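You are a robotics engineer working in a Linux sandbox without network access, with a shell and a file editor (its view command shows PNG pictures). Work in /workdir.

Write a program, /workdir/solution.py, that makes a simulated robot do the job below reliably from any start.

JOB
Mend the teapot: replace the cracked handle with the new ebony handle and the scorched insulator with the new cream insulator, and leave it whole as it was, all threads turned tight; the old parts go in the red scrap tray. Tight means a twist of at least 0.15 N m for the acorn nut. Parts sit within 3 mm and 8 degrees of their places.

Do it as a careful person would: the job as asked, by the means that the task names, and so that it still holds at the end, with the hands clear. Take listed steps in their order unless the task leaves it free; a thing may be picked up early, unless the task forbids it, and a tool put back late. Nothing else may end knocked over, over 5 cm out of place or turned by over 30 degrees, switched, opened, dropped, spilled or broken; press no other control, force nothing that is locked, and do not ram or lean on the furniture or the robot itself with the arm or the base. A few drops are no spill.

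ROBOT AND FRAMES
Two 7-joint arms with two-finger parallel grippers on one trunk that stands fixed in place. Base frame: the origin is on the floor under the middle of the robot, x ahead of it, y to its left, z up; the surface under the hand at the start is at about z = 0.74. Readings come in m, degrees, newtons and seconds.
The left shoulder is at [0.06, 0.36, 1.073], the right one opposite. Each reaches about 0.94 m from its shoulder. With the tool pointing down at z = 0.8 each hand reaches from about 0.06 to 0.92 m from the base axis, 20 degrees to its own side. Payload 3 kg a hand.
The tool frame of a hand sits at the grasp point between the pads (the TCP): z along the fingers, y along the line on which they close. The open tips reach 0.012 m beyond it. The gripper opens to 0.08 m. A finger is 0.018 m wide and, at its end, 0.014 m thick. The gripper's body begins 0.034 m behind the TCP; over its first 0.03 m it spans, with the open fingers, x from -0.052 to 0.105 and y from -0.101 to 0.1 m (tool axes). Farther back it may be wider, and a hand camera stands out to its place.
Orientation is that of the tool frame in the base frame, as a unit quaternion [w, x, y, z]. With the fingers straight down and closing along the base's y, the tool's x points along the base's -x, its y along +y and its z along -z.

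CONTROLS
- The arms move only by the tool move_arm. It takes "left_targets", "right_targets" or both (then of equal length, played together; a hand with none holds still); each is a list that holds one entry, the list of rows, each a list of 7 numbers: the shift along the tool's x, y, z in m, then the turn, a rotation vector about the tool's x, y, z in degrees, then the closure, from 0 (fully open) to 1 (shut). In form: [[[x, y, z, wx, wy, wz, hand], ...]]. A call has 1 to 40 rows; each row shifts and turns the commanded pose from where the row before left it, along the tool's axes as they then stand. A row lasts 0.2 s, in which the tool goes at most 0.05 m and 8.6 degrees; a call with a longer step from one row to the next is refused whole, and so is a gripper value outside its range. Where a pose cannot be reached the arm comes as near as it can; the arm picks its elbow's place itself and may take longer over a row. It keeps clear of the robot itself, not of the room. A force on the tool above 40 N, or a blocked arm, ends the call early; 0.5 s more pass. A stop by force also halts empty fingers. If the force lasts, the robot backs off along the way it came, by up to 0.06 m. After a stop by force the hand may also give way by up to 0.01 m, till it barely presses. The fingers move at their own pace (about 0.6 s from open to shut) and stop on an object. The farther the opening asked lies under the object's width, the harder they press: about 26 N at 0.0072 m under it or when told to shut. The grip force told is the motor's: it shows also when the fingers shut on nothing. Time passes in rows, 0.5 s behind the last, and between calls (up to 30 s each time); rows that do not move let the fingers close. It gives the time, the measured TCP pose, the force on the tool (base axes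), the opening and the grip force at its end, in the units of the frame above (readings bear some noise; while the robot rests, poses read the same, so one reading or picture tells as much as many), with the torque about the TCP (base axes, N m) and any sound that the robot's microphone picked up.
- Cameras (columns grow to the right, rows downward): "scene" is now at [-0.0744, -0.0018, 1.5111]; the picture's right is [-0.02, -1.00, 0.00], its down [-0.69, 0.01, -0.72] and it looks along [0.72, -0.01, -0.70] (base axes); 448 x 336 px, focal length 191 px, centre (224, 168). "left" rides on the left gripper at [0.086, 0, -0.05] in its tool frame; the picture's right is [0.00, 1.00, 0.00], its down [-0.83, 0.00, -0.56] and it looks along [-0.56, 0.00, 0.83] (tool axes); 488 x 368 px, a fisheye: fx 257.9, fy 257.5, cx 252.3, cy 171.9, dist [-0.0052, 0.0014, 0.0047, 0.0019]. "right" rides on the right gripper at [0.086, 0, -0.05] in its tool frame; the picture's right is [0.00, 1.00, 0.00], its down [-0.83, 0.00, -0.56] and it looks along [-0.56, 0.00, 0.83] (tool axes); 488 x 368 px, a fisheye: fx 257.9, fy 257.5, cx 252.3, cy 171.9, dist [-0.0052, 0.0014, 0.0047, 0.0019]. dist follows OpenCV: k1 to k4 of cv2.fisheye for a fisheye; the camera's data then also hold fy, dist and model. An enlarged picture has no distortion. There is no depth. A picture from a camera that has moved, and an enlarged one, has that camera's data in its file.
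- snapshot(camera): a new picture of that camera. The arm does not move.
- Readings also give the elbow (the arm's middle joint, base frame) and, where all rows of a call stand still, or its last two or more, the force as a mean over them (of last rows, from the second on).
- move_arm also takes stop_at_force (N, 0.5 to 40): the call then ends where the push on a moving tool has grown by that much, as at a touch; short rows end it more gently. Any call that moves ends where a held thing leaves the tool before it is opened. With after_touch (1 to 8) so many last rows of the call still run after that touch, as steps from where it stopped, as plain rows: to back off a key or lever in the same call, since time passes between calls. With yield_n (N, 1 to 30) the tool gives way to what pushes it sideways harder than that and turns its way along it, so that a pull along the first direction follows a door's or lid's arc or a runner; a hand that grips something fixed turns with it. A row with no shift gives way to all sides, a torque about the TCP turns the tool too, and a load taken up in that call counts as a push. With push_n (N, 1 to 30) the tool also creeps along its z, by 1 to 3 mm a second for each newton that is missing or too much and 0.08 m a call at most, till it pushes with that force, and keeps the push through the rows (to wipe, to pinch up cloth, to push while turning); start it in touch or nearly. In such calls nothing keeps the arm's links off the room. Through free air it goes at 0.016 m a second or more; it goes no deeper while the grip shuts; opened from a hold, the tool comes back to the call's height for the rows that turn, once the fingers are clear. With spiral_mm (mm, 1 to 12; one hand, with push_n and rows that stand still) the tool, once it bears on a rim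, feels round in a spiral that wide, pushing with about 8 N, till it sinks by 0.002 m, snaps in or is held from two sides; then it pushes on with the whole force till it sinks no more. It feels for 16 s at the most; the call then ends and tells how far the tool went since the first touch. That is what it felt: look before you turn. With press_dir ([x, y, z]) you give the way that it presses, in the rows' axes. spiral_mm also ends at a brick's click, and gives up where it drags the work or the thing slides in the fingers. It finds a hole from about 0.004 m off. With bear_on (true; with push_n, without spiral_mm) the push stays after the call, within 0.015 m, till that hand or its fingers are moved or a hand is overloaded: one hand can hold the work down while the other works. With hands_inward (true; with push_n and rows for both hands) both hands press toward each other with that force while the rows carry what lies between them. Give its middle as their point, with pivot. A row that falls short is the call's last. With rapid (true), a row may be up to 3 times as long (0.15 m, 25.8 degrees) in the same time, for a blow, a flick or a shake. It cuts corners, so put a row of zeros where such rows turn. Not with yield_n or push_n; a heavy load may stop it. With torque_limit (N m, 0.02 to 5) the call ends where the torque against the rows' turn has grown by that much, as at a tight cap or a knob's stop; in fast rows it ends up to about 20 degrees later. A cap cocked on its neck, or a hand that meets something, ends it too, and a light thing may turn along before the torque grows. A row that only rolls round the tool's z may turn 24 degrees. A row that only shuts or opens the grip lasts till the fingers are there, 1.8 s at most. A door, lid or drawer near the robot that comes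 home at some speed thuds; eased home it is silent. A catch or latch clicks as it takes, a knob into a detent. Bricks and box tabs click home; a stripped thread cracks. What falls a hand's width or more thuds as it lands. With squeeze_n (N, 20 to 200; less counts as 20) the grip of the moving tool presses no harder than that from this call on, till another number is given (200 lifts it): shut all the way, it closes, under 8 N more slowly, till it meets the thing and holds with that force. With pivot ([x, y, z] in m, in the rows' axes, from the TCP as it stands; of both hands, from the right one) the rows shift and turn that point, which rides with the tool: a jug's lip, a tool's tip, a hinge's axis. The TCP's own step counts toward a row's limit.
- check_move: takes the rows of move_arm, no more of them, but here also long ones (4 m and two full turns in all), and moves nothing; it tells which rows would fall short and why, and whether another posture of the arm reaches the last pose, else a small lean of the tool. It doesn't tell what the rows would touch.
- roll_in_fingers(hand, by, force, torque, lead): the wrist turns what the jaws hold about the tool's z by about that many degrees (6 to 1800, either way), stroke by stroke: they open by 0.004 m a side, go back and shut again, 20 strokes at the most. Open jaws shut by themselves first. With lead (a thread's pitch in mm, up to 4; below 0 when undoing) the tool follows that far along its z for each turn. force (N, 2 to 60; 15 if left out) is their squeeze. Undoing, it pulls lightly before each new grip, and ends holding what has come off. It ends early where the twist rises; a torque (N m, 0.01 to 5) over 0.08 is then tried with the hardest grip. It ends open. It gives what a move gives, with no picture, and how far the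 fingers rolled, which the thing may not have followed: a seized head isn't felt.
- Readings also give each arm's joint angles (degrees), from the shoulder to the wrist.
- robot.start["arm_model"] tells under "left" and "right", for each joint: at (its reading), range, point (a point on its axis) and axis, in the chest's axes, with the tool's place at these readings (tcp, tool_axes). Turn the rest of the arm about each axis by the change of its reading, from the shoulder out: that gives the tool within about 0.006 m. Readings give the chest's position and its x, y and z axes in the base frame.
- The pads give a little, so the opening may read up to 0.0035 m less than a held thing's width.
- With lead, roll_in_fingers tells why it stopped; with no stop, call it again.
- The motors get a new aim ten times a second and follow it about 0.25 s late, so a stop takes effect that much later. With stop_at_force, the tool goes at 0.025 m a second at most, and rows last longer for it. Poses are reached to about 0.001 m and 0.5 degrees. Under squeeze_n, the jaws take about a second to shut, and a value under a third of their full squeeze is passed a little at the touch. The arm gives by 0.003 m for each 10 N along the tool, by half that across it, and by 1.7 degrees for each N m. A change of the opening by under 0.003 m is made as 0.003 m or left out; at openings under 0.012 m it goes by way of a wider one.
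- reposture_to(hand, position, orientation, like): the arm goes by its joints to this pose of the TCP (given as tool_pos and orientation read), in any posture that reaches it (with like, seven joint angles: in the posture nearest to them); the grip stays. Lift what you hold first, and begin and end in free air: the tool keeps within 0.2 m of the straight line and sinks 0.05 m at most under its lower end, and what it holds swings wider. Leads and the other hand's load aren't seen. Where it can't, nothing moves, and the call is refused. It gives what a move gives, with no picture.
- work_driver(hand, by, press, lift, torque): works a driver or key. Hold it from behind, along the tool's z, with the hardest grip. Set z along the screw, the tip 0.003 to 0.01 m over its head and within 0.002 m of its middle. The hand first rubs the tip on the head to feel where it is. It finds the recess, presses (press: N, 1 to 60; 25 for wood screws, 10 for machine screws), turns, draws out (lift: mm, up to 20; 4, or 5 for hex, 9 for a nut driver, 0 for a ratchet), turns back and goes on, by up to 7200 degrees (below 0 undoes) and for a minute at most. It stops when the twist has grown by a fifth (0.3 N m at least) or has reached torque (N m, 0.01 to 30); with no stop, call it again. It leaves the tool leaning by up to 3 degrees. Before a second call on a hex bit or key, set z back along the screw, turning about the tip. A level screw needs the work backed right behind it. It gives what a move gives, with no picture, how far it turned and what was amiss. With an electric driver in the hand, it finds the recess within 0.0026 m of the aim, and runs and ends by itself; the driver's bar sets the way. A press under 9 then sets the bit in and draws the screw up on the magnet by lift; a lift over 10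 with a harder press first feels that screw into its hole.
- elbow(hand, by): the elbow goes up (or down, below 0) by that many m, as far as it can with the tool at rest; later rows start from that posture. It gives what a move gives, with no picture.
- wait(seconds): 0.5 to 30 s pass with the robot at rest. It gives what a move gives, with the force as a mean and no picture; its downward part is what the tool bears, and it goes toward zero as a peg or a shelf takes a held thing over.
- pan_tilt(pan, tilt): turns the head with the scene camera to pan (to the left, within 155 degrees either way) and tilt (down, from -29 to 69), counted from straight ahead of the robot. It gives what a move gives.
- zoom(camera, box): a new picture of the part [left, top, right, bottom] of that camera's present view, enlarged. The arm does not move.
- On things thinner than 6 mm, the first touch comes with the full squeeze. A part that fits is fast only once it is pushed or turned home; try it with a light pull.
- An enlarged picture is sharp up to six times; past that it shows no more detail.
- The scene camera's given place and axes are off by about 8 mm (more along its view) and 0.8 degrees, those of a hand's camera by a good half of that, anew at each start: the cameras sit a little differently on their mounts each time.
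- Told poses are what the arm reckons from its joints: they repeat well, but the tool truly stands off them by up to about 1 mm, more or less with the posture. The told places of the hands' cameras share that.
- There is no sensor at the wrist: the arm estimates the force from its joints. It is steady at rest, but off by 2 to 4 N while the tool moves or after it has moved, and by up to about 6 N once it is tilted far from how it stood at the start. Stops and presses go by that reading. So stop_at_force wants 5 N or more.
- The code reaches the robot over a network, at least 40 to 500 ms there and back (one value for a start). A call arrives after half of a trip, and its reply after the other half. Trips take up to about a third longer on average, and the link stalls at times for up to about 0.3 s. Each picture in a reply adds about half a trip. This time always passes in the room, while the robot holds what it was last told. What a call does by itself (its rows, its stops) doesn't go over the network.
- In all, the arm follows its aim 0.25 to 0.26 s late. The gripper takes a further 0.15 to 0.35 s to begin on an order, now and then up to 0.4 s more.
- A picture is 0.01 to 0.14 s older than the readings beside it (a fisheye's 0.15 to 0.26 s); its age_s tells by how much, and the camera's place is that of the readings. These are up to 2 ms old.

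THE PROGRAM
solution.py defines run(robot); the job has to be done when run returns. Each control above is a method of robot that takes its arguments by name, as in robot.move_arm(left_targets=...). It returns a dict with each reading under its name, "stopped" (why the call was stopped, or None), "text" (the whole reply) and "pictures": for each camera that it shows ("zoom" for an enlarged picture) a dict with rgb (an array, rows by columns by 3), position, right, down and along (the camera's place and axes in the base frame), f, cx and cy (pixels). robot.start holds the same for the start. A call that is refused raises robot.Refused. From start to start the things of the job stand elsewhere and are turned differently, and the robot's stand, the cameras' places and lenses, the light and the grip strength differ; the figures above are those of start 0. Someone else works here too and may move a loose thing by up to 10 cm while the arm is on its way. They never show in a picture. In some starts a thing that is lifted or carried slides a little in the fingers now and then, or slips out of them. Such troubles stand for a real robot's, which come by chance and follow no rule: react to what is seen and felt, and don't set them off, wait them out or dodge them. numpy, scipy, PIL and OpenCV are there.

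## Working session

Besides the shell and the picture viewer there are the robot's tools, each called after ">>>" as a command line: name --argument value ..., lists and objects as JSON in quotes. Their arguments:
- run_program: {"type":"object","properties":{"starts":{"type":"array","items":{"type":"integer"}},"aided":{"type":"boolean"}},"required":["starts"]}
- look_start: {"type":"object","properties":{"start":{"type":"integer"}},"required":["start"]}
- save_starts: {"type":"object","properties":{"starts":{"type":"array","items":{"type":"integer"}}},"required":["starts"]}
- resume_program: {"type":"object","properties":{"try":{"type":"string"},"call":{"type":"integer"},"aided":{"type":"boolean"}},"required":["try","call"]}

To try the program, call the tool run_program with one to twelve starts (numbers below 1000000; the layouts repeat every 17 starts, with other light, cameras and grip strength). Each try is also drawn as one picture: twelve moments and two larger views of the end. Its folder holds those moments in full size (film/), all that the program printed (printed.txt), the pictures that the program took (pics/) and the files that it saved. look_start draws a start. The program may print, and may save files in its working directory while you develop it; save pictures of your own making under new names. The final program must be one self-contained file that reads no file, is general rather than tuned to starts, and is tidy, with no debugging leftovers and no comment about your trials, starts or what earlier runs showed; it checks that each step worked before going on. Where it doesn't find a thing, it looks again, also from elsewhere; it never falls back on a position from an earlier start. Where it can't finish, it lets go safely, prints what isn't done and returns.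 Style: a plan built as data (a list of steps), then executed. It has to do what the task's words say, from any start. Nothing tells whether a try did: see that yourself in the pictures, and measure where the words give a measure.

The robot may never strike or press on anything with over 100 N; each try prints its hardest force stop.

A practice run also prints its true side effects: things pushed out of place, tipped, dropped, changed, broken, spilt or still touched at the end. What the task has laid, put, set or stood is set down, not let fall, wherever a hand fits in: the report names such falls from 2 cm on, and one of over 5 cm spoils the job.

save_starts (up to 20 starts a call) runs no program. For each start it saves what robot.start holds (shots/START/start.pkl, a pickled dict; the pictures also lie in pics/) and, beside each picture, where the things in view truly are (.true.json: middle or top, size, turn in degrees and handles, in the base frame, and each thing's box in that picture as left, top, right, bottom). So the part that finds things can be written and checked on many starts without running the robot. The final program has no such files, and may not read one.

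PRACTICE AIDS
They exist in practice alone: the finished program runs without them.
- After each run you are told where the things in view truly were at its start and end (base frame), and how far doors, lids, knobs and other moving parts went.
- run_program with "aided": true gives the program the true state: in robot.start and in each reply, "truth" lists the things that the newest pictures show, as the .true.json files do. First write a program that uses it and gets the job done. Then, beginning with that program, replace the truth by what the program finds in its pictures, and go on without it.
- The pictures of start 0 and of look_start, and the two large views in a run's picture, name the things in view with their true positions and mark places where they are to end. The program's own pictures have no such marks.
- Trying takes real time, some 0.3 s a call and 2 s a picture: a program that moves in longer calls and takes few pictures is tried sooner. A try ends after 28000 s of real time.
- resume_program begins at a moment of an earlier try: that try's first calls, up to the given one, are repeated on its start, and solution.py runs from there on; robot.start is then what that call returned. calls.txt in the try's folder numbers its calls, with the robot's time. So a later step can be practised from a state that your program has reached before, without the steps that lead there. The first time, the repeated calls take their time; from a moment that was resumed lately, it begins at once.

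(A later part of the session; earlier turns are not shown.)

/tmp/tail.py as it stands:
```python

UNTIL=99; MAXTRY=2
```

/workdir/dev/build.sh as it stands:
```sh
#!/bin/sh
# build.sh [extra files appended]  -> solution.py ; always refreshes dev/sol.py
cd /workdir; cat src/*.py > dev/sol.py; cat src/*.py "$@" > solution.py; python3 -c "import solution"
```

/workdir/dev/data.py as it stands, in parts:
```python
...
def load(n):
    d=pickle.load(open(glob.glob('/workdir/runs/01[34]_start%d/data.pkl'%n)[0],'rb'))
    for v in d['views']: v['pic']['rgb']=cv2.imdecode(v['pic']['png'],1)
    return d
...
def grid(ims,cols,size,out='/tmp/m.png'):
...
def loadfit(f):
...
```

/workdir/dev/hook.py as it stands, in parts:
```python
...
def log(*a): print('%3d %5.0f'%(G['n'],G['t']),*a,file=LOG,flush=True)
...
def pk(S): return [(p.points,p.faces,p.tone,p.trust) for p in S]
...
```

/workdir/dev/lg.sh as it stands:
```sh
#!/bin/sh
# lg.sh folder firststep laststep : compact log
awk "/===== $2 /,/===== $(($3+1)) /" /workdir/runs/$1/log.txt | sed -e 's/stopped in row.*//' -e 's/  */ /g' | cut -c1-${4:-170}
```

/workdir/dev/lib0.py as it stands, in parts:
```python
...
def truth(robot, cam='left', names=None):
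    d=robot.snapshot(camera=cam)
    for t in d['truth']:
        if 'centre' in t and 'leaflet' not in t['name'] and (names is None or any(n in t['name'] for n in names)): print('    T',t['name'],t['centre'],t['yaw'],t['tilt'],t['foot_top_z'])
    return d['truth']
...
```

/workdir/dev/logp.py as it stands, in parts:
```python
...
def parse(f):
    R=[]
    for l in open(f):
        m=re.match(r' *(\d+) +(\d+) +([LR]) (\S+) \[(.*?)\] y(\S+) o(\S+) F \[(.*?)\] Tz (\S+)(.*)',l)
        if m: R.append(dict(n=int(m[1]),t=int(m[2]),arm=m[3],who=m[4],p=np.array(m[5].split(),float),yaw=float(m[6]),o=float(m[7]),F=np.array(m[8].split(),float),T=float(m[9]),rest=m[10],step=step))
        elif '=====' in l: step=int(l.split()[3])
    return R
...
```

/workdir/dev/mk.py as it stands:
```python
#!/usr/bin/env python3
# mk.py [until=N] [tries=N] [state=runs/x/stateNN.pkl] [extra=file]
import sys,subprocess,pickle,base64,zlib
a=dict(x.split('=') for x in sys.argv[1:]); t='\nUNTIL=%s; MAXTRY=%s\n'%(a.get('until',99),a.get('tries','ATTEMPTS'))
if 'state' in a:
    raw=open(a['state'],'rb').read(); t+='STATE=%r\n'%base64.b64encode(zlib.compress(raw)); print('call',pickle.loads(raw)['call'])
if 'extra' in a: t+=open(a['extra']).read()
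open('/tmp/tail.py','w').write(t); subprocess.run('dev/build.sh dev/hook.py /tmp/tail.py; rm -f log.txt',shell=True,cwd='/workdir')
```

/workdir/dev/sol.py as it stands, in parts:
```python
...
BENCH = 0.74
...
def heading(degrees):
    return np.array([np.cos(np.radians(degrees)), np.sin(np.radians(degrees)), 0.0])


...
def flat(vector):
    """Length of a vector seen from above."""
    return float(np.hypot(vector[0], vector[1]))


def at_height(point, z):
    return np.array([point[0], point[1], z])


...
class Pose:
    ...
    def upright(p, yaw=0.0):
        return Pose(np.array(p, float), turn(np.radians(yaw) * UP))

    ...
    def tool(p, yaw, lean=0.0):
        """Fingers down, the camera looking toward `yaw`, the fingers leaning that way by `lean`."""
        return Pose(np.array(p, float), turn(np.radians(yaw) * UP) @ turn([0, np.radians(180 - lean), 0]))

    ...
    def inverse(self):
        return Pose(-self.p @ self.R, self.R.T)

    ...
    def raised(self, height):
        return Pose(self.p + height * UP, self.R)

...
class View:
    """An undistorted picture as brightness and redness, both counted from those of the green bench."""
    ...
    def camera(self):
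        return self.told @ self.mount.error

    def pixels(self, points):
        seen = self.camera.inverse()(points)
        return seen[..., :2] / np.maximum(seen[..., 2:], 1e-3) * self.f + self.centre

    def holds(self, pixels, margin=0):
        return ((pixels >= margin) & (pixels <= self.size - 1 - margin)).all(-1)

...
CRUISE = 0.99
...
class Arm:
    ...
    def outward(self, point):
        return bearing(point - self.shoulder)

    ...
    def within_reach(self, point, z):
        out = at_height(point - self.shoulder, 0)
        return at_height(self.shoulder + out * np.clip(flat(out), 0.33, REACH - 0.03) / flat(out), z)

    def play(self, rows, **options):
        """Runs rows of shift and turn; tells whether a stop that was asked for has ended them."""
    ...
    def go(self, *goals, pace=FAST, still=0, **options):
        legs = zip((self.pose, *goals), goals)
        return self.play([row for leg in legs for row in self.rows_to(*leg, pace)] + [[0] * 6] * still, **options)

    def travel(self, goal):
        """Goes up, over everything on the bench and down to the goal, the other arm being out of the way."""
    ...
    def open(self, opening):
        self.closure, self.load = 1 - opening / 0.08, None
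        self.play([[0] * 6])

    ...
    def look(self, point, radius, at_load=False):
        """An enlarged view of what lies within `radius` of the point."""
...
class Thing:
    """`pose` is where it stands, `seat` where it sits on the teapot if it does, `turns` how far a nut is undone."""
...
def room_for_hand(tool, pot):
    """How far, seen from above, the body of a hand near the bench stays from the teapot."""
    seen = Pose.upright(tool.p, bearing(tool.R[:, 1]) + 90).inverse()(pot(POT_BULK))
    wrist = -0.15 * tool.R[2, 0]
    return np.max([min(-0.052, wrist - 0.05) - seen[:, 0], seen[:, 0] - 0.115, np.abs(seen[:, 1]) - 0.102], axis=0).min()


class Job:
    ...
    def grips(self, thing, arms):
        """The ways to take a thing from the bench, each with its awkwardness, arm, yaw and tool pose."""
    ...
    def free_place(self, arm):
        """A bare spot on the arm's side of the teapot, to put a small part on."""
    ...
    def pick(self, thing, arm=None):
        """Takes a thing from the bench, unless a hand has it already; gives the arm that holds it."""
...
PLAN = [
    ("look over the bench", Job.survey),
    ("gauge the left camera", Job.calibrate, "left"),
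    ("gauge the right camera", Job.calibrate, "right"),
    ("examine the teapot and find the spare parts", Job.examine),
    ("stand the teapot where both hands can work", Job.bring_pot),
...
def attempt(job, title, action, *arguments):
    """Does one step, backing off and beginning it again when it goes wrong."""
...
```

```bash
cd /workdir && dev/lg.sh 019_start15 3 6 | grep -v -E "spin/(open|shut|go)" | head -70
```

```text
 26 56 ===== 3 examine the teapot and find the spare parts
 26 56 ===== 4 stand the teapot where both hands can work
 27 63 R park/go [ 409.5 -579.2 1125.1] y-0 o79.9 F [-0.5 1.2 1.7] Tz -0.01
 28 67 L travel/go [692.6 129.6 987.7] y9 o56.0 F [-0.2 0.2 2.5] Tz -0.03
 29 69 L travel/go [693.2 129.7 949.4] y9 o56.0 F [0.2 1.6 1.4] Tz 0.03
 31 73 L sight_pot/go [693. 129.7 948.9] y-71 o56.0 F [-0.5 1.6 3.2] Tz -0.01
 32 73 FIT sight_pot [13, 14] [692.2 129.3 739.8] yaw 59.1 q0.85
 32 73 T cream 670,92,873 -121/0; acorn 715,167,906 -121/0; acorn 670,92,906 -121/0; crack 692,130,887 -121/0; scorc 715,167,873 -121/0
 33 76 L grasp_on_pot/go [692.8 129.4 949.5] y-121 o56.0 F [1. 0.1 2.2] Tz -0.06
 34 78 L grasp/go [691.9 129.3 906.4] y-121 o43.9 F [1.1 2.5 1.8] Tz 0.08
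 35 79 L grasp/go [692.6 128.6 889.2] y-121 o43.9 F [-0.4 1.4 1.2] Tz 0.08
 36 81 L grasp/shut [692.4 129. 888.5] y-121 o21.4 F [-1.3 2.2 1. ] Tz 0.1
 37 84 L carry_pot/go [661. 71.4 896.1] y-90 o21.4 F [ 2.8 1.4 -7. ] Tz -0.08
 38 86 L carry_pot/go [660.1 68.5 888.8] y-90 o21.4 F [-0.3 2.2 -0.6] Tz 0.04
 39 88 L carry_pot/open [660. 68.8 888.9] y-90 o44.5 F [1.1 0.2 1.7] Tz -0.03
 40 90 L carry_pot/go [659.6 68.7 935.7] y-90 o44.5 F [0.2 1.1 1.6] Tz -0.12
 40 90 ===== 5 take off the left nut
 41 94 L travel/go [659.4 113. 991. ] y40 o55.4 F [-0.8 0.2 0.2] Tz -0.03
 42 96 L travel/go [659.8 112.3 949. ] y40 o55.4 F [0.4 1. 1.5] Tz 0.11
 44 100 L sight_pot/go [659.7 114.2 948.3] y-40 o55.4 F [ 0.4 -0.2 1.4] Tz -0.1
 45 100 FIT sight_pot [15, 16] [660.4 68.7 739.8] yaw 90.2 q0.83
 45 100 T cream 660,25,873 -90/0; acorn 660,113,906 -90/0; acorn 660,25,906 -90/0; crack 660,69,887 -90/0; scorc 660,113,873 -90/0
 46 103 L grasp_on_pot/go [660.3 112.5 948.7] y0 o55.4 F [0.8 0.8 1. ] Tz -0.05
 47 105 L grasp/go [660.1 112.2 927.3] y0 o43.6 F [-0.7 0.5 2.4] Tz 0.02
 48 106 L grasp/go [659.8 112.9 909.1] y0 o43.6 F [0.8 1.5 1.3] Tz 0.02
 49 108 L grasp/shut [659.9 113. 909.4] y0 o24.1 F [0.4 1. 1.7] Tz 0.03
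 50 112 R steadied/go [660.8 -47.4 915.5] y90 o48.1 F [1.4 0.4 0. ] Tz 0.32
 51 116 R steadied/go [660.6 5.7 884.8] y90 o48.1 F [2.1 0.7 0. ] Tz 0.29
 52 118 R steadied/shut [660.7 5.4 884.8] y90 o21.4 F [ 3. 0.7 -0.2] Tz 0.25
 54 122 L spin/roll [659.8 112.5 908.9] y148 o34.0 F [-0.1 0.1 1.3] Tz 0.02
 56 127 L spin/roll [660. 113.1 910.7] y77 o23.9 F [ 1.5 0.6 -1.1] Tz 0.03
 57 128 R steadied/open [660.7 6.4 884.9] y90 o44.5 F [ 2. 0.6 -0.2] Tz 0.25
 58 133 R steadied/go [ 411.3 -581.7 1118.6] y0 o44.5 F [0.6 0. 1. ] Tz 0.11
 60 138 L spin/roll [660.4 113.1 910.6] y147 o34.0 F [-0.6 0.1 1.3] Tz -0.01
 62 143 L spin/roll [660. 113.1 911.9] y78 o23.9 F [-0.2 0. -0.7] Tz 0.03
 64 148 L spin/roll [659.6 112.8 912.4] y147 o34.0 F [1.2 1.8 2.4] Tz -0.14
 67 155 L spin/roll [660.6 112.6 911.4] y78 o23.9 F [1.4 1.3 0.1] Tz 0.02
 69 160 L spin/roll [660.2 112.5 910.9] y147 o34.0 F [-0.9 0.2 1.2] Tz -0.02
 72 166 L spin/roll [660. 113.3 913.2] y78 o24.1 F [0.2 0.6 1.5] Tz -0.15
 74 171 L spin/roll [660.5 113.5 914.1] y147 o34.0 F [0.2 1. 2.8] Tz -0.16
 77 177 L spin/roll [660.4 112.7 913.2] y78 o24.1 F [-0.3 -0.2 0.1] Tz -0.1
 79 182 L spin/roll [660.1 113.1 913.8] y147 o34.0 F [0.2 0.1 2.8] Tz -0.05
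 81 187 L spin/roll [659.8 112.6 914. ] y78 o24.1 F [ 0.6 0.4 -2.3] Tz -0.08
 83 193 L spin/roll [659.9 112.1 914.5] y147 o34.0 F [0.3 1.3 2.1] Tz 0.09
 85 198 L spin/roll [659.9 112.6 916.1] y78 o24.1 F [0.7 0.5 0.8] Tz -0.13
 87 202 L spin/roll [660. 112.7 915.9] y147 o34.0 F [-0.2 0.5 0. ] Tz -0.02
 90 208 L spin/roll [660.2 112.3 916.6] y78 o23.9 F [ 1.1 -0.5 2.3] Tz -0.09
 91 209 L lift_off/go [660.2 112.2 916.6] y77 o23.9 F [1.3 0.1 2.2] Tz -0.1
 92 209 FIT lift_off [17] [660.7 68.9 731. ] yaw 89.7 q0.20
 92 209 T cream 674,26,873 -81/0; acorn 660,113,913 64/0; acorn 674,26,906 -81/0; crack 667,69,887 -81/0; scorc 661,113,873 -81/0
 93 212 L lift_off/go [660.2 112.3 920.4] y78 o23.9 F [-0.9 0.6 -0.7] Tz -0.07
 94 212 FIT lift_off [18] [661. 68.6 738.9] yaw 90.6 q0.23
 94 212 T cream 675,26,873 -81/0; acorn 660,113,917 65/0; acorn 675,26,906 -81/0; crack 668,69,887 -81/0; scorc 661,113,873 -81/0
 95 213 L lift_off/go [660.2 112.2 917. ] y78 o23.9 F [ 0.3 -0.8 2. ] Tz -0.01
 97 218 L spin/roll [660. 112.5 916.6] y-176 o34.0 F [1.3 0.6 0.9] Tz -0.07
100 224 L spin/roll [660.5 112.4 918.3] y40 o23.9 F [-0.3 0. 0. ] Tz -0.02
101 226 L lift_off/go [660.4 112.8 917.1] y40 o23.9 F [-0.6 0.5 0. ] Tz 0.0
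102 226 FIT lift_off [19] [660.3 68.8 739.6] yaw 89.9 q0.08
102 226 T acorn 660,112,913 -79/0; scorc 660,112,873 134/0
103 228 L lift_off/go [660.4 112.5 922.6] y40 o23.9 F [0. 0.1 0. ] Tz -0.13
104 228 FIT lift_off [20] [659.6 67.4 741.8] yaw 90.3 q0.10
104 228 T acorn 660,112,919 -79/0; scorc 660,112,873 134/0
105 230 L lift_off/go [660.3 112.7 918.4] y40 o23.9 F [0. 1.6 2.2] Tz 0.02
107 234 L spin/roll [660. 111.9 918.5] y-176 o34.0 F [0.7 0.2 1.3] Tz 0.0
110 240 L spin/roll [660.7 113.4 918.5] y40 o23.9 F [ 1.8 1.2 -0.7] Tz -0.13
111 242 L lift_off/go [660.7 113.2 917. ] y40 o23.9 F [ 0.9 0.7 -1. ] Tz 0.0
112 242 FIT lift_off [21] [661.5 68.2 737.7] yaw 89.9 q0.08
112 242 T acorn 661,114,913 137/0; crack 704,106,887 -10/0; scorc 661,114,873 -10/0
113 244 L lift_off/go [660.6 113.4 922.3] y40 o23.9 F [ 1.3 0.8 -0.3] Tz -0.08
114 244 FIT lift_off [22] [661. 69.2 740.2] yaw 89.5 q0.09
```

```bash
cd /workdir
dev/lg.sh 019_start4 9 9 | head -14; grep -rn -A8 "check_move" runs/00*/printed.txt | cut -c1-260 | head -20; grep -n "check_move" dev/*.py | head; cat dev/kin.py
```

```text
208 435 ===== 9 fit the new insulator
209 439 R park/go [ 410.5 -577.2 1122.7] y-0 o31.6 F [-0.9 1. -1.4] Tz -0.09
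210 443 L travel/go [769.2 116.1 987.7] y-19 o44.4 F [ 1.9 0.7 -0.9] Tz -0.1
211 444 L travel/go [769.6 118. 990.8] y-19 o44.4 F [ 1.4 -0.2 0.4] Tz -0.13
212 444 SPOT new insulator [33] [883.2 92.3 740. ] yaw 0.0
213 447 L travel/go [793.9 113. 990.8] y-54 o55.6 F [ 1.3 -0.4 -0.4] Tz 0.0 left hand out of reach, approached as far as the arm can: row 6 (row 6: the arm is stretched; 
214 448 L travel/go [794.1 112.3 987.9] y-55 o55.6 F [ 2.2 -0.3 -0.6] Tz 0.09 left hand out of reach, approached as far as the arm can: row 1 (row 1: the arm is stretched
214 448 TROUBLE the left arm falls short
215 448 T cream 883,93,745 171/0; cream 662,-81,873 -86/0; ebony 727,354,748 108/0; acorn 640,239,751 -11/0; acorn 641,-260,751 -133/0; crack 815,-241,752 -94/0; scorc 77
216 448 T cream 883,93,745 171/0; cream 662,-81,873 -86/0; ebony 727,354,748 108/0; acorn 640,239,751 -11/0; acorn 641,-260,751 -133/0; crack 815,-241,752 -94/0; scorc 77
217 451 L travel/go [773. 128.6 990.7] y-18 o55.6 F [ 1.5 0.2 -1.5] Tz 0.08
218 452 L travel/go [773.4 128.3 989.6] y-18 o55.6 F [ 1.2 -0.1 -0.8] Tz 0.08
219 452 SPOT new insulator [34] [883. 92.6 740. ] yaw 0.0
220 455 L travel/go [795.2 120.9 988.9] y-52 o55.6 F [1.8 0. 0.7] Tz 0.16 left hand out of reach, approached as far as the arm can: row 6 (row 6: the arm is stretched; sh
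import numpy as np,pickle
from scipy.spatial.transform import Rotation as Rot
np.set_printoptions(suppress=True,linewidth=200,precision=3)
def down(yaw, tilt=0.0):
    return (Rot.from_euler('z', yaw, degrees=True) * Rot.from_quat([0, 1, 0, 0]) * Rot.from_euler('y', tilt, degrees=True)).as_matrix()
class Chain:
    def __init__(s,start,side):
        m=start['arm_model'][side]; s.side=side
        s.at=np.array(m['at']); s.range=np.array(m['range']); s.P=np.array(m['point'])+start['chest position']; s.A=np.array(m['axis']); s.A/=np.linalg.norm(s.A,axis=1)[:,None]
        s.tcp=np.array(m['tcp'])+start['chest position']; s.R=np.array(m['tool_axes']).T
    def fk(s,q):
        R=np.eye(3); t=np.zeros(3); P=[];A=[]
        Rs=Rot.from_rotvec(s.A*np.radians(q-s.at)[:,None]).as_matrix()
        for p,a,r in zip(s.P,s.A,Rs):
            P.append(R@p+t);A.append(R@a); t=t+R@(p-r@p); R=R@r
        return R@s.tcp+t,R@s.R,np.array(P),np.array(A)
    def ik(s,p,R,q,n=60,fix3=None):
        q=np.array(q,float)
        if fix3 is not None: q[2]=fix3
        for i in range(n):
            c,Rc,P,A=s.fk(q)
            e=np.r_[p-c,0.3*Rot.from_matrix(R@Rc.T).as_rotvec()]
            err=np.linalg.norm(e)
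            if err<2e-4: break
            J=np.vstack([np.cross(A,c-P).T,0.3*A.T])
            if fix3 is not None: J[:,2]=0
            q=np.clip(q+np.degrees(J.T@np.linalg.solve(J@J.T+1e-4*np.eye(6),e*min(1,0.06/err))),s.range[:,0]+3,s.range[:,1]-3)
        return q,err
    def balls(s,q):
        c,R,P,A=s.fk(q); b=A[5]*(1 if s.side=='right' else -1); f=A[4]*np.sign(A[4]@(P[5]-P[3]))
        L=[(P[5]+u*b-v*f,r) for u,v,r in [(0,0,.06),(.075,0,.06),(.085,.07,.04),(.08,.14,.04),(.05,.18,.055),(0,.24,.065),(0,.32,.07)]]+[(P[3],.11)]
        L+=[(c+R@[x,y,-z],r) for x,y,z,r in [(0,0,.14,.055),(0,0,.2,.06),(0,0,.25,.06),(0,.07,.07,.045),(0,-.07,.07,.045),(0,0,.07,.05),(.075,0,.065,.04)]]
        return np.array([l[0] for l in L]),np.array([l[1] for l in L])
def gap(a,b):
    D=np.linalg.norm(a[0][:,None]-b[0],axis=2)-a[1][:,None]-b[1]; return round(D.min(),3),tuple(map(int,np.unravel_index(D.argmin(),D.shape)))
if __name__=='__main__':
    st=pickle.load(open('shots/0/start.pkl','rb')); L=Chain(st,'left');R=Chain(st,'right'); Z=np.array([0,0,1.])
    print(L.fk(np.array([35.8,31.3,-17.1,97.9,11.1,52.7,89.2]))[0])
    for f in (-20,0,20):
        ql,e=L.ik(np.array([.732,.16,.8155]),down(-140,-20),[20,20,0,100,0,60,-100],fix3=f); qr,e2=R.ik(np.array([.607,.047,.975]),down(-66),R.at)
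        print('crash',ql,qr,gap(L.balls(ql),R.balls(qr)))
    qr,e=R.ik(np.array([.599,.051,.884]),down(38,-60),R.at); 
    for y in (-230,-120,-50):
        ql,e=L.ik(np.array([.684,.118,.909]),down(y),[20,20,0,100,0,60,y+25]); print('ok',gap(L.balls(ql),R.balls(qr)))
    for C in [(0.724,-0.081),(.705,.069),(.52,.22),(.51,.046),(.62,.1),(.66,.19)]:
      C=np.array([*C,0]); print(C)
      for sd in range(40,141,20):
        s=np.array([np.cos(np.radians(sd)),np.sin(np.radians(sd)),0]); out=[]
        for H,W,P,N,az,tl in [(L,R,C+.106*s+.815*Z,C-.044*s,sd-180,(30,45,60)),(R,L,C-.064*s+.885*Z,C+.044*s,sd,(50,65))]:
          for t in tl:
            best=None
            for f in (0,20,40):
                qh,e=H.ik(P,down(az,-t),[20,20,0,100,0,60,-70],fix3=f)
                g=9
                for y in (-90,-45,0,45,90):
                  for z in (.909,.96):
                    qw,e2=W.ik(N+z*Z,down(y),[20,20,0,100,0,60,0],fix3=20)
                    g=min(g,gap(H.balls(qh),W.balls(qw))[0])
                out.append('%4d%s'%(g*1000,'!' if e>1e-3 or qh[3]<45 else ('w' if e2>1e-3 else ' ')))
            out.append('|')
        print(' ',sd,''.join(out))
```

```bash
cd /workdir && cat > dev/tw.py <<'EOF'
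import sys,re; from logp import *
for f in sys.argv[1:]:
    R=parse(f); txt=open(f).read()
    for step,arm in ((11,'L'),(12,'R')):
        S=[r for r in R if r['step']==step and r['arm']==arm]
        if not S: continue
        out=['%.1f'%b['p'][2] for b in S if 'lower' in b['who']]+['|']
        out+=['%.2f(%.1f)'%(b['T']-a['T'],a['o']) for a,b in zip(S,S[1:]) if 'tighten/shut' in a['who']]
        print(f.split('/')[-2],arm,*out)
EOF
PYTHONPATH=dev python3 dev/tw.py runs/019_start{1,8,10}/log.txt; for s in 1 8 10; do dev/lg.sh 019_start$s 9 12 260 | grep -A1 "FIT check_load" | grep -v '^--' | sed -e 's/cream [^;]*87[0-9] [^;]*;//g' -e 's/crack[^;]*;//' -e 's/scorc[^;]*//'; done; ls runs/019_start12/*.jpg
```

```text
019_start1 L 918.1 915.2 | 0.14(24.2) 0.06(24.0) 0.00(23.6) 0.02(23.6) 0.22(23.6) 0.10(24.2) 0.06(24.2) 0.00(23.8) 0.29(23.6) 0.17(24.0) 0.15(24.4) 0.05(24.4)
019_start1 R 918.4 915.1 | 0.31(23.2) 0.26(23.8) 0.14(24.2) 0.02(23.8)
019_start8 L 918.4 915.2 | 0.20(24.0) 0.08(23.8) 0.30(23.2) 0.42(23.6)
019_start8 R 918.6 918.7 915.5 | -0.06(23.8) 0.24(23.2) 0.35(23.6) 0.20(24.0)
019_start10 L 918.8 917.7 916.4 | 0.33(24.0) 0.14(24.1) -0.02(23.6) 0.04(23.8) 0.25(23.3) 0.34(23.6) 0.30(24.1) 0.13(24.0)
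019_start10 R 920.7 917.7 | 0.17(23.6) 0.57(23.3) 0.26(24.0) 0.28(24.0)
225 436 FIT check_load [37] [669.9 5.3 935. ] yaw -38.9 q0.85
225 436 T cream 670,5,940 112/0
247 471 FIT check_load [42] [670. -38.9 935.4] yaw -38.0 q0.94
247 471 T   ebony 670,-39,943 -38/0
286 536 FIT check_load [54] [670.4 5.5 935.7] yaw -38.1 q0.79
286 536 T  ebony 671,-40,887 -88/0; acorn 670,5,946 -37/1
442 768 FIT check_load [59] [672.8 -82.7 935.8] yaw 41.5 q0.62
442 768 T  ebony 671,-44,887 -88/0; acorn 673,-83,946 -101/0
304 574 FIT check_load [67] [581.4 183.1 935. ] yaw -32.6 q0.88
304 574 T cream 581,183,940 -44/0
326 612 FIT check_load [72] [586.9 140.5 935.4] yaw -32.8 q0.94
326 612 T   ebony 587,140,943 147/0
348 649 FIT check_load [77] [582. 183. 935.4] yaw -32.4 q0.63
348 649 T  ebony 588,140,887 97/0; acorn 582,183,946 -53/1
444 820 FIT check_load [82] [593.7 97. 935.1] yaw 46.8 q0.83
444 820 T  ebony 589,140,887 96/0; acorn 594,97,946 -105/0
227 456 FIT check_load [37] [577.9 172.5 935.6] yaw -35.2 q0.89
227 456 T cream 578,172,941 153/0
249 495 FIT check_load [42] [580.3 129.4 934.9] yaw -35.0 q0.95
249 495 T   ebony 580,129,943 -35/0
280 542 FIT check_load [52] [578.7 172.4 934.6] yaw -35.4 q0.76
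280 542 T  ebony 581,130,887 -86/0; acorn 578,173,946 -70/0
410 769 FIT check_load [57] [585.8 85. 933.8] yaw 44.4 q0.74
410 769 T ebony 582,128,887 -85/0; acorn 586,86,945 -135/0
runs/019_start12/trouble161.jpg
runs/019_start12/trouble162.jpg
runs/019_start12/trouble179.jpg
runs/019_start12/trouble180.jpg
runs/019_start12/trouble218.jpg
runs/019_start12/trouble219.jpg
```

```bash
cd /workdir/dev && cat > t1.py <<'EOF'
from data import *; import sol,sys
ims=[cv2.imread('/workdir/runs/019_start12/trouble162.jpg')[...,::-1]]
for n in (34,37,35,27,29):
    d=loadfit(glob.glob('/workdir/runs/019_start12/spot%03d.pkl'%(31 if n==29 else n))[0]); v=d['views'][0]; c=v.pixels(np.array([.525,-.126,.754])).astype(int)
    if v.holds(c,10): ims.append(v.rgb[max(0,c[1]-45):c[1]+45,max(0,c[0]-45):c[0]+45])
ims.append(cv2.imread('/workdir/start0/pics/000_scene.png')[10:130,250:400,::-1])
ims.append(cv2.imread('/workdir/start0/pics/000_scene.png')[10:130,60:210,::-1])
grid(ims,3,420)
EOF
python3 t1.py
```

```text
(no output)
```

View /tmp/m.png

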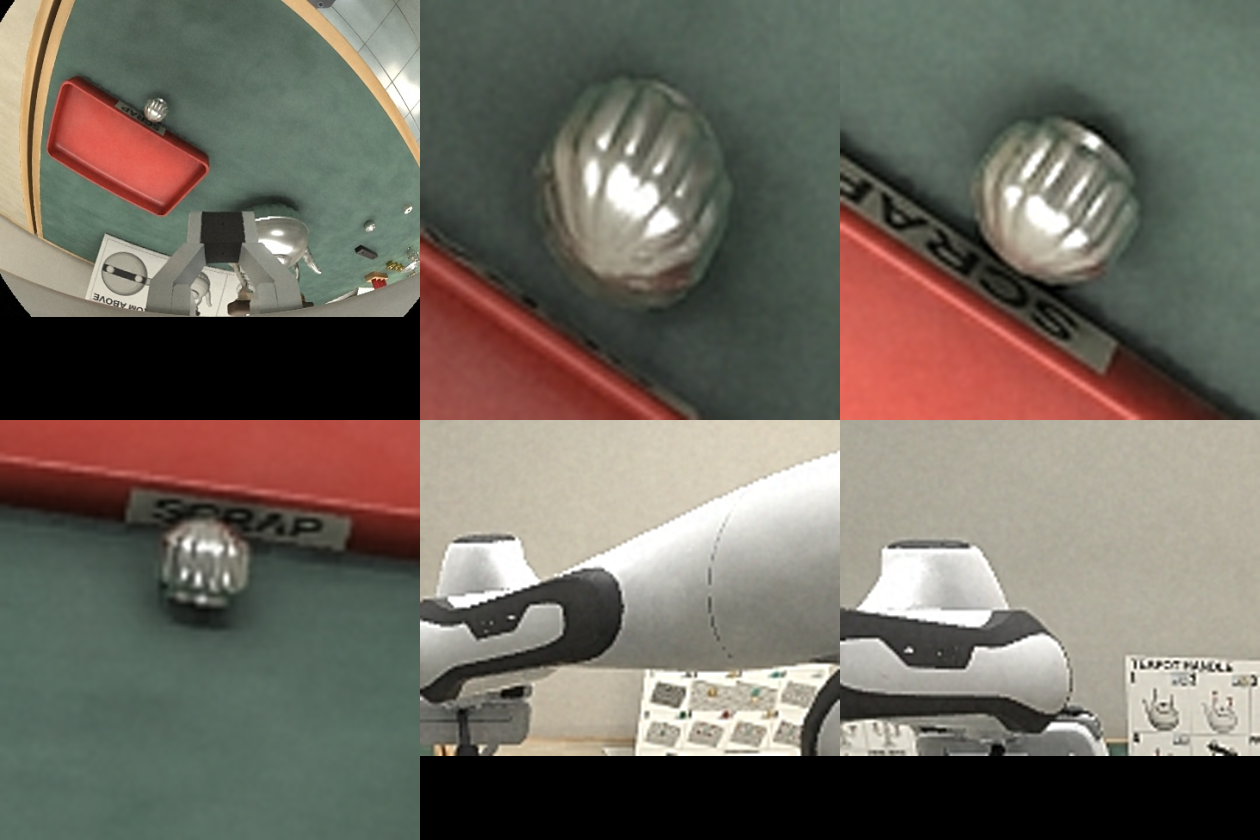

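```bash
cd /workdir
cat > dev/x_drop.py <<'EOF'

def dumpv(name,views,**k):
    pickle.dump(dict(k,views=[dict(png=cv2.imencode('.png',v.rgb)[1],pic=v.pic,told=(v.told.p,v.told.R),err=(v.mount.error.p,v.mount.error.R),blockers=pk(v.blockers),truth=v.truth) for v in views]),open(name,'wb'))
def experiment(job):
    robot=job.robot
    for step in PLAN[:6]:
        if not attempt(job,*step): return
    L,R=job.arms['left'],job.arms['right']; rng=np.random.default_rng(int(job.pot.pose.p[0]*1e5))
    for k,yaw in enumerate((90,0)):
        R.travel(Pose.tool((.5,.08,1.25),yaw)); w=View(robot.snapshot(camera='scene')['pictures']['scene'],job.head); c=w.pixels(R.pose([0,0,-.06]))
        v=View(robot.zoom(camera='scene',box=[int(x) for x in (*c-[56,42],*c+[56,42])])['pictures']['zoom'],job.head); dumpv('hand%d.pkl'%k,[v],tool=(R.pose.p,R.pose.R))
    home=job.things['left nut'].pose.p.copy(); n=0
    for name,key,count in (('left nut','acorn',7),('new insulator','cream',5),('ebony handle','ebony',3)):
        th=job.things[name]; p=th.pose.p
        def where(p):
            yaw=L.outward(p); L.travel(Pose.tool(L.within_reach(p-.04*heading(yaw),CRUISE),yaw)); v=L.look(p,.17); robot.snapshot(camera='left')
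            T=[t for t in G['truth'] if key in t['name'] and .73<t['centre'][2]<.8]
            return v,(T[0] if T else None)
        v,t=where(p)
        for i in range(count):
          try:
            if not t: break
            p=at_height(t['centre'],BENCH); th.pose=Pose.upright(p,t['yaw'])
            g=next((g for g in job.grips(th,[L]) if room_for_hand(g[3],job.pot.pose)>.003 and g[0]<22),None)
            if not g: print(name,'no grip'); break
            L.closure=.4; L.travel(g[3].raised(.03)); L.go(g[3],pace=.005,stop_at_force=10); L.closure=1.; L.play([[0]*6])
            at=home if key=='acorn' else job.free_place(L).p; h=rng.uniform(.06,.2)
            L.travel(Pose.tool(at_height(at,BENCH+h+.015),L.outward(at)+rng.uniform(-100,60),rng.uniform(0,35) if key!='ebony' else 10))
            if key=='ebony' and i: L.play([[0,0,0,-7,0,0]]*8)
            if key=='cream' and i%2: L.play([[0,0,0,-7,0,0]]*7) if h>.1 else None
            L.open(.05); robot.wait(seconds=3)
            if key=='ebony' and i: L.play([[0,0,0,7,0,0]]*8)
            if key=='cream' and i%2: L.play([[0,0,0,7,0,0]]*7) if h>.1 else None
            v,t=where(at)
            if not t: print(name,'gone'); break
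            p=np.array(t['centre']); V=[v]; over=L.within_reach(p,.945)
            for s in (80,-10,-100,-185):
                L.go(Pose.tool(over,L.outward(over)+s),still=2); V.append(L.look(p,.1 if key=='ebony' else .04))
            n+=1; dumpv('drop%02d.pkl'%n,V,who=key,t=t,at=at); log('DROP',key,'h%.2f'%h,'moved %.3f'%flat(p-at),t['centre'],t['yaw'],t['tilt'])
          except (Trouble,robot.Refused) as e: print(name,e); break
EOF
python3 dev/mk.py tries=2 extra=dev/x_drop.py
```

```text
(no output)
```

>>> run_program --starts '[0,7,8,10]' --aided true

```text
start 0: the program ran to its end; ended at 639 s after 295 calls; force stops 0; side effects: none; picture: runs/020_start0/film.png
truly, at the start (base frame, m): silver teapot middle [0.669, 0.107, 0.822], turned -142.0 degrees; cream insulator middle [0.845, 0.268, 0.745], turned 77.0 degrees; cream insulator middle [0.615, 0.064, 0.873], turned -142.0 degrees; ebony handle middle [0.802, 0.366, 0.748], turned 82.0 degrees; acorn nut middle [0.684, 0.118, 0.906], turned -142.0 degrees; acorn nut middle [0.615, 0.064, 0.906], turned -142.0 degrees; cracked handle middle [0.649, 0.091, 0.887], turned -142.0 degrees; scorched insulator middle [0.684, 0.118, 0.873], turned -142.0 degrees; pot scrap top [0.75, -0.14, 0.744], turned -93.0 degrees; red scrap tray middle [0.75, -0.14, 0.752], turned -93.0 degrees
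truly, at the end (base frame, m): silver teapot middle [0.64, 0.105, 0.822], turned -90.0 degrees; cream insulator middle [0.729, 0.435, 0.75], turned -136.0 degrees; cream insulator middle [0.64, 0.036, 0.873], turned -90.0 degrees; ebony handle middle [0.71, 0.349, 0.748], turned -9.0 degrees; acorn nut middle [0.558, 0.594, 0.751], turned 10.0 degrees; acorn nut middle [0.64, 0.036, 0.906], turned -90.0 degrees; cracked handle middle [0.64, 0.08, 0.887], turned -90.0 degrees; scorched insulator middle [0.64, 0.124, 0.873], turned -90.0 degrees; pot scrap top [0.75, -0.14, 0.744], turned -93.0 degrees; teapot leaflet middle [1.024, 0.149, 0.873], turned -95.0 degrees; candle cup middle [0.675, 0.73, 0.758], turned -90.0 degrees; gilt nozzle middle [0.76, 0.73, 0.751], turned -90.0 degrees; drip pan middle [0.585, 0.72, 0.745], turned -90.0 degrees
left nut the left arm was stopped: stopped in row 5 (left hand): the held thing left the tool; the commanded pose is now the measured one

start 7: the program ran to its end; ended at 678 s after 296 calls; force stops 0; side effects: none; picture: runs/020_start7/film.png
truly, at the start (base frame, m): silver teapot middle [0.621, 0.145, 0.822], turned -99.0 degrees; cream insulator middle [0.565, 0.326, 0.745], turned 73.0 degrees; cream insulator middle [0.61, 0.077, 0.873], turned -99.0 degrees; ebony handle middle [0.453, 0.275, 0.748], turned 10.0 degrees; acorn nut middle [0.624, 0.163, 0.906], turned -99.0 degrees; acorn nut middle [0.61, 0.077, 0.906], turned -99.0 degrees; cracked handle middle [0.617, 0.12, 0.887], turned -99.0 degrees; pot scrap top [0.6, -0.14, 0.744], turned -93.0 degrees; red scrap tray middle [0.6, -0.14, 0.752], turned -93.0 degrees
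truly, at the end (base frame, m): silver teapot middle [0.611, 0.136, 0.822], turned -91.0 degrees; cream insulator middle [0.504, 0.429, 0.75], turned 121.0 degrees; cream insulator middle [0.61, 0.067, 0.873], turned -91.0 degrees; ebony handle middle [0.525, 0.4, 0.748], turned 15.0 degrees; acorn nut middle [0.54, 0.322, 0.751], turned 41.0 degrees; acorn nut middle [0.61, 0.067, 0.906], turned -91.0 degrees; cracked handle middle [0.611, 0.111, 0.887], turned -91.0 degrees; scorched insulator middle [0.611, 0.155, 0.873], turned -91.0 degrees; pot scrap top [0.6, -0.14, 0.744], turned -93.0 degrees; candle cup middle [0.525, 0.73, 0.758], turned -90.0 degrees; drip pan middle [0.435, 0.72, 0.745], turned -90.0 degrees; gilt nozzle middle [0.61, 0.73, 0.751], turned -90.0 degrees; red candle middle [0.695, 0.75, 0.785], turned -90.0 degrees; teapot leaflet middle [0.835, 0.076, 0.873], turned -94.0 degrees; candle cup middle [0.525, 0.805, 0.758], turned -90.0 degrees; gilt nozzle middle [0.61, 0.805, 0.751], turned -90.0 degrees
left nut the left arm was stopped: stopped in row 17 (left hand): the held thing left the tool; the commanded pose is now the measured one
ebony handle the left arm was stopped: stopped in row 4 (left hand): the held thing left the tool; the commanded pose is now the measured one

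start 8: the program ran to its end; ended at 730 s after 370 calls; force stops 0; side effects: none; picture: runs/020_start8/film.png
truly, at the start (base frame, m): silver teapot middle [0.651, 0.247, 0.822], turned -114.0 degrees; cream insulator middle [0.746, 0.417, 0.745], turned -7.0 degrees; cream insulator middle [0.623, 0.184, 0.873], turned -114.0 degrees; ebony handle middle [0.615, 0.523, 0.748], turned -116.0 degrees; acorn nut middle [0.659, 0.264, 0.906], turned -114.0 degrees; acorn nut middle [0.623, 0.184, 0.906], turned -114.0 degrees; cracked handle middle [0.641, 0.224, 0.887], turned -114.0 degrees; scorched insulator middle [0.659, 0.264, 0.873], turned -114.0 degrees; pot scrap top [0.7, -0.09, 0.744], turned -93.0 degrees
truly, at the end (base frame, m): silver teapot middle [0.569, 0.199, 0.822], turned 128.0 degrees; cream insulator middle [0.543, 0.385, 0.745], turned 55.0 degrees; ebony handle middle [0.681, 0.55, 0.751], turned -145.0 degrees; acorn nut middle [0.574, 0.313, 0.751], turned 167.0 degrees; acorn nut middle [0.526, 0.253, 0.906], turned 128.0 degrees; cracked handle middle [0.553, 0.218, 0.887], turned 128.0 degrees; scorched insulator middle [0.581, 0.184, 0.873], turned 128.0 degrees; pot scrap top [0.7, -0.09, 0.744], turned -93.0 degrees; gilt nozzle middle [0.71, 0.78, 0.751], turned -90.0 degrees; candle cup middle [0.625, 0.78, 0.758], turned -90.0 degrees; red candle middle [0.795, 0.8, 0.785], turned -90.0 degrees; drip pan middle [0.535, 0.77, 0.745], turned -90.0 degrees; gilt nozzle middle [0.71, 0.855, 0.751], turned -90.0 degrees; candle cup middle [0.625, 0.855, 0.758], turned -90.0 degrees; red candle middle [0.795, 0.855, 0.785], turned -90.0 degrees; drip pan middle [0.535, 0.86, 0.745], turned -90.0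 degrees
left nut no grip

start 10: the program ran to its end; ended at 927 s after 431 calls; force stops 0; side effects: none; picture: runs/020_start10/film.png
truly, at the start (base frame, m): silver teapot middle [0.578, 0.149, 0.822], turned -80.0 degrees; cream insulator middle [0.419, 0.256, 0.745], turned 172.0 degrees; ebony handle middle [0.687, 0.388, 0.748], turned 91.0 degrees; acorn nut middle [0.575, 0.167, 0.906], turned -80.0 degrees; acorn nut middle [0.591, 0.081, 0.906], turned -80.0 degrees; cracked handle middle [0.583, 0.124, 0.887], turned -80.0 degrees; pot scrap top [0.6, -0.09, 0.744], turned -93.0 degrees; red scrap tray middle [0.6, -0.09, 0.752], turned -93.0 degrees
truly, at the end (base frame, m): silver teapot middle [0.583, 0.155, 0.822], turned -81.0 degrees; cream insulator middle [0.779, 0.211, 0.75], turned 116.0 degrees; cream insulator middle [0.595, 0.086, 0.873], turned -81.0 degrees; ebony handle middle [0.522, 0.355, 0.748], turned 120.0 degrees; acorn nut middle [0.4, 0.451, 0.751], turned -158.0 degrees; acorn nut middle [0.595, 0.086, 0.906], turned -81.0 degrees; cracked handle middle [0.587, 0.13, 0.887], turned -81.0 degrees; scorched insulator middle [0.58, 0.173, 0.873], turned -81.0 degrees; pot scrap top [0.6, -0.09, 0.744], turned -93.0 degrees; teapot leaflet middle [0.876, 0.139, 0.873], turned -101.0 degrees
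```

```bash
cd /workdir && for s in 0 7 8 10; do echo == $s; grep -E "DROP|TROUBLE|FIT lift_off" runs/020_start$s/log.txt | cut -c10-100; done; cd dev; cat > t1.py <<'EOF'
from data import *; import sol,sys
ims=[]
for k in (0,1):
    d=loadfit('/workdir/runs/020_start0/hand%d.pkl'%k); v=d['views'][0]; T=sol.Pose(*d['tool']); s=1.5; im=cv2.resize(v.rgb,None,fx=s,fy=s,interpolation=cv2.INTER_CUBIC)
    for a in range(-100,121,20):
        for z in range(-140,21,20):
            p=v.pixels(T(np.array([a,0,z] if k==0 else [0,a,z])/1000)); cv2.circle(im,tuple((p*s).astype(int)),3 if a==z==0 else 1,(255,0,0),-1)
    ims.append(im); print(T.inverse()(v.camera.p))
grid(ims,2,670)
EOF
python3 t1.py
```

```text
== 0
 FIT lift_off [17] [639.6  78.8 740.8] yaw 90.0 q0.78
 FIT lift_off [18] [639.5  80.  740.8] yaw 90.0 q0.76
 DROP cream h0.07 moved 0.012 [0.707, 0.33, 0.745] 21.0 0
 DROP cream h0.10 moved 0.110 [0.737, 0.492, 0.745] 28.0 0
 DROP cream h0.10 moved 0.036 [0.733, 0.355, 0.745] 38.0 0
 DROP cream h0.15 moved 0.243 [0.647, 0.683, 0.75] -82.0 90
 DROP cream h0.13 moved 0.099 [0.729, 0.435, 0.75] -136.0 90
 DROP ebony h0.12 moved 0.008 [0.707, 0.337, 0.748] 54.0 0
 DROP ebony h0.11 moved 0.087 [0.661, 0.524, 0.748] 5.0 0
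 DROP ebony h0.08 moved 0.013 [0.71, 0.349, 0.748] -9.0 0
== 7
 FIT lift_off [17] [609.6 108.5 740.8] yaw 89.2 q0.77
 FIT lift_off [18] [609.8 109.3 740.9] yaw 89.2 q0.78
 DROP acorn h0.15 moved 0.090 [0.568, 0.362, 0.751] -27.0 0
 DROP acorn h0.16 moved 0.206 [0.685, 0.366, 0.751] -139.0 139
 DROP cream h0.20 moved 0.228 [0.701, 0.326, 0.745] 125.0 0
 DROP cream h0.18 moved 0.023 [0.514, 0.362, 0.745] -167.0 0
 DROP cream h0.19 moved 0.157 [0.753, 0.436, 0.745] -154.0 0
 DROP cream h0.12 moved 0.068 [0.498, 0.312, 0.75] 46.0 90
 DROP cream h0.12 moved 0.033 [0.504, 0.429, 0.75] 121.0 90
 DROP ebony h0.08 moved 0.022 [0.532, 0.381, 0.748] 7.0 0
== 8
 FIT lift_off [29] [580.5 139.1 732.3] yaw 89.7 q0.29
 FIT lift_off [30] [582.2 140.1 741.6] yaw 92.2 q0.32
 FIT lift_off [31] [580.1 139.  743. ] yaw 89.5 q0.08
 FIT lift_off [32] [579.6 138.6 743.8] yaw 89.9 q0.08
 DROP acorn h0.15 moved 0.091 [0.572, 0.314, 0.751] 160.0 0
 DROP acorn h0.20 moved 0.093 [0.574, 0.313, 0.751] 167.0 0
 DROP cream h0.14 moved 0.008 [0.548, 0.402, 0.745] 1.0 0
 DROP cream h0.12 moved 0.075 [0.642, 0.347, 0.75] -48.0 90
 DROP cream h0.19 moved 0.083 [0.615, 0.435, 0.75] 26.0 90
 DROP cream h0.10 moved 0.124 [0.529, 0.524, 0.745] 172.0 0
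 DROP cream h0.10 moved 0.015 [0.543, 0.385, 0.745] 55.0 0
 DROP ebony h0.07 moved 0.078 [0.477, 0.446, 0.748] -144.0 0
 DROP ebony h0.15 moved 0.047 [0.559, 0.447, 0.751] 164.0 90
 DROP ebony h0.14 moved 0.053 [0.681, 0.55, 0.751] -145.0 90
== 10
 FIT lift_off [17] [581.1 129.8 738.3] yaw 91.2 q0.24
 FIT lift_off [18] [580.7 129.2 738.7] yaw 91.0 q0.23
 DROP acorn h0.09 moved 0.101 [0.577, 0.388, 0.751] -54.0 0
 DROP acorn h0.16 moved 0.105 [0.467, 0.256, 0.751] 144.0 139
 DROP acorn h0.13 moved 0.171 [0.65, 0.339, 0.751] -178.0 139
 DROP acorn h0.19 moved 0.041 [0.453, 0.39, 0.751] 136.0 0
 DROP acorn h0.17 moved 0.188 [0.668, 0.364, 0.751] 86.0 139
 DROP acorn h0.18 moved 0.148 [0.628, 0.348, 0.754] -109.0 48
 DROP acorn h0.13 moved 0.122 [0.4, 0.451, 0.751] -158.0 139
 DROP cream h0.20 moved 0.025 [0.501, 0.346, 0.745] 46.0 180
 DROP cream h0.19 moved 0.251 [0.687, 0.326, 0.75] -60.0 90
 DROP cream h0.19 moved 0.334 [0.779, 0.211, 0.75] 116.0 90
 DROP cream h0.15 moved 0.334 [0.779, 0.211, 0.75] 116.0 90
 DROP cream h0.11 moved 0.334 [0.779, 0.211, 0.75] 116.0 90
 DROP ebony h0.13 moved 0.002 [0.48, 0.358, 0.748] 89.0 0
 DROP ebony h0.07 moved 0.012 [0.592, 0.419, 0.751] 169.0 90
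 DROP ebony h0.10 moved 0.042 [0.522, 0.355, 0.748] 120.0 0
[ 0.066  0.576 -0.261]
[ 0.578 -0.07  -0.255]
```

View /tmp/m.png

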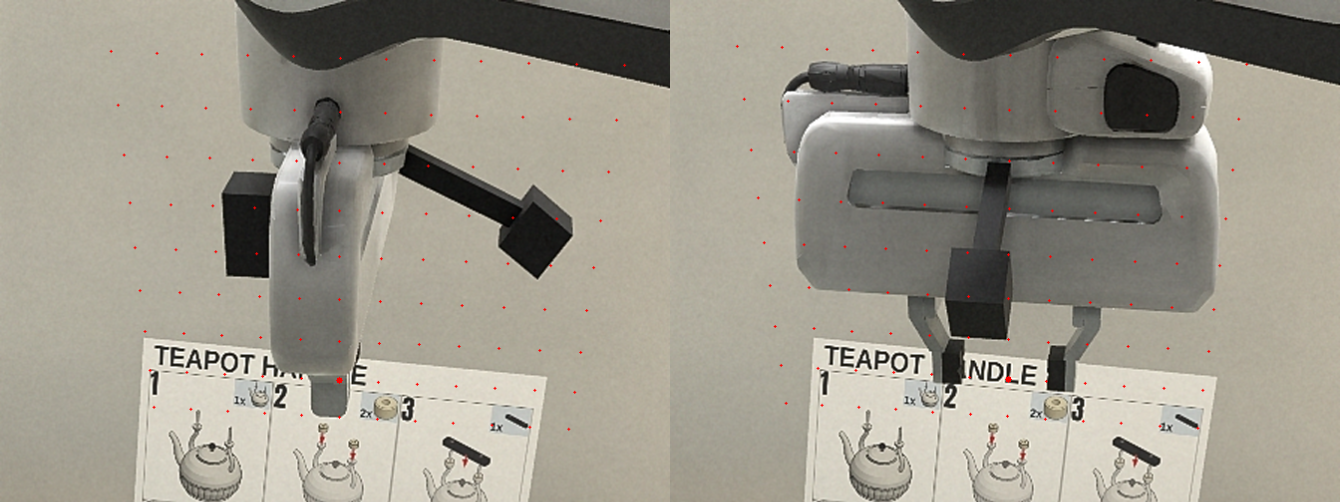

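```bash
cd /workdir
cd dev; cat >> data.py <<'EOF'
def drops(key):
    for f in sorted(glob.glob('/workdir/runs/*/drop*.pkl')):
        if pickle.load(open(f,'rb'))['who']==key: yield f[14:-4],loadfit(f)
def crop(v,p,r):
    c=v.pixels(np.array(p)); h=int(r*v.f/np.linalg.norm(v.camera.p-p)); return cv2.getRectSubPix(v.rgb,(2*h,2*h),tuple(map(float,c)))
EOF
cat > t1.py <<'EOF'
from data import *; import sol,sys
ims=[]
for f,d in drops('acorn'):
    print(f,d['t']); ims+=[crop(v,d['t']['centre'],.019) for v in d['views'][1:]]
grid(ims,8,165)
EOF
python3 t1.py | cut -c1-150
```

```text
020_start10/drop01 {'name': 'acorn nut', 'centre': [0.577, 0.388, 0.751], 'size': [0.025, 0.024, 0.022], 'yaw': -54.0, 'tilt': 0, 'foot_top_z': [0.74,
020_start10/drop02 {'name': 'acorn nut', 'centre': [0.467, 0.256, 0.751], 'size': [0.025, 0.024, 0.022], 'yaw': 144.0, 'tilt': 139, 'foot_top_z': [0.7
020_start10/drop03 {'name': 'acorn nut', 'centre': [0.65, 0.339, 0.751], 'size': [0.025, 0.024, 0.022], 'yaw': -178.0, 'tilt': 139, 'foot_top_z': [0.7
020_start10/drop04 {'name': 'acorn nut', 'centre': [0.453, 0.39, 0.751], 'size': [0.025, 0.024, 0.022], 'yaw': 136.0, 'tilt': 0, 'foot_top_z': [0.74, 
020_start10/drop05 {'name': 'acorn nut', 'centre': [0.668, 0.364, 0.751], 'size': [0.025, 0.024, 0.022], 'yaw': 86.0, 'tilt': 139, 'foot_top_z': [0.73
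020_start10/drop06 {'name': 'acorn nut', 'centre': [0.628, 0.348, 0.754], 'size': [0.025, 0.024, 0.022], 'yaw': -109.0, 'tilt': 48, 'foot_top_z': [0.7
020_start10/drop07 {'name': 'acorn nut', 'centre': [0.4, 0.451, 0.751], 'size': [0.025, 0.024, 0.022], 'yaw': -158.0, 'tilt': 139, 'foot_top_z': [0.73
020_start7/drop01 {'name': 'acorn nut', 'centre': [0.568, 0.362, 0.751], 'size': [0.025, 0.024, 0.022], 'yaw': -27.0, 'tilt': 0, 'foot_top_z': [0.74, 
020_start7/drop02 {'name': 'acorn nut', 'centre': [0.685, 0.366, 0.751], 'size': [0.025, 0.024, 0.022], 'yaw': -139.0, 'tilt': 139, 'foot_top_z': [0.7
020_start8/drop01 {'name': 'acorn nut', 'centre': [0.572, 0.314, 0.751], 'size': [0.025, 0.024, 0.022], 'yaw': 160.0, 'tilt': 0, 'foot_top_z': [0.74, 
020_start8/drop02 {'name': 'acorn nut', 'centre': [0.574, 0.313, 0.751], 'size': [0.025, 0.024, 0.022], 'yaw': 167.0, 'tilt': 0, 'foot_top_z': [0.74, 
```

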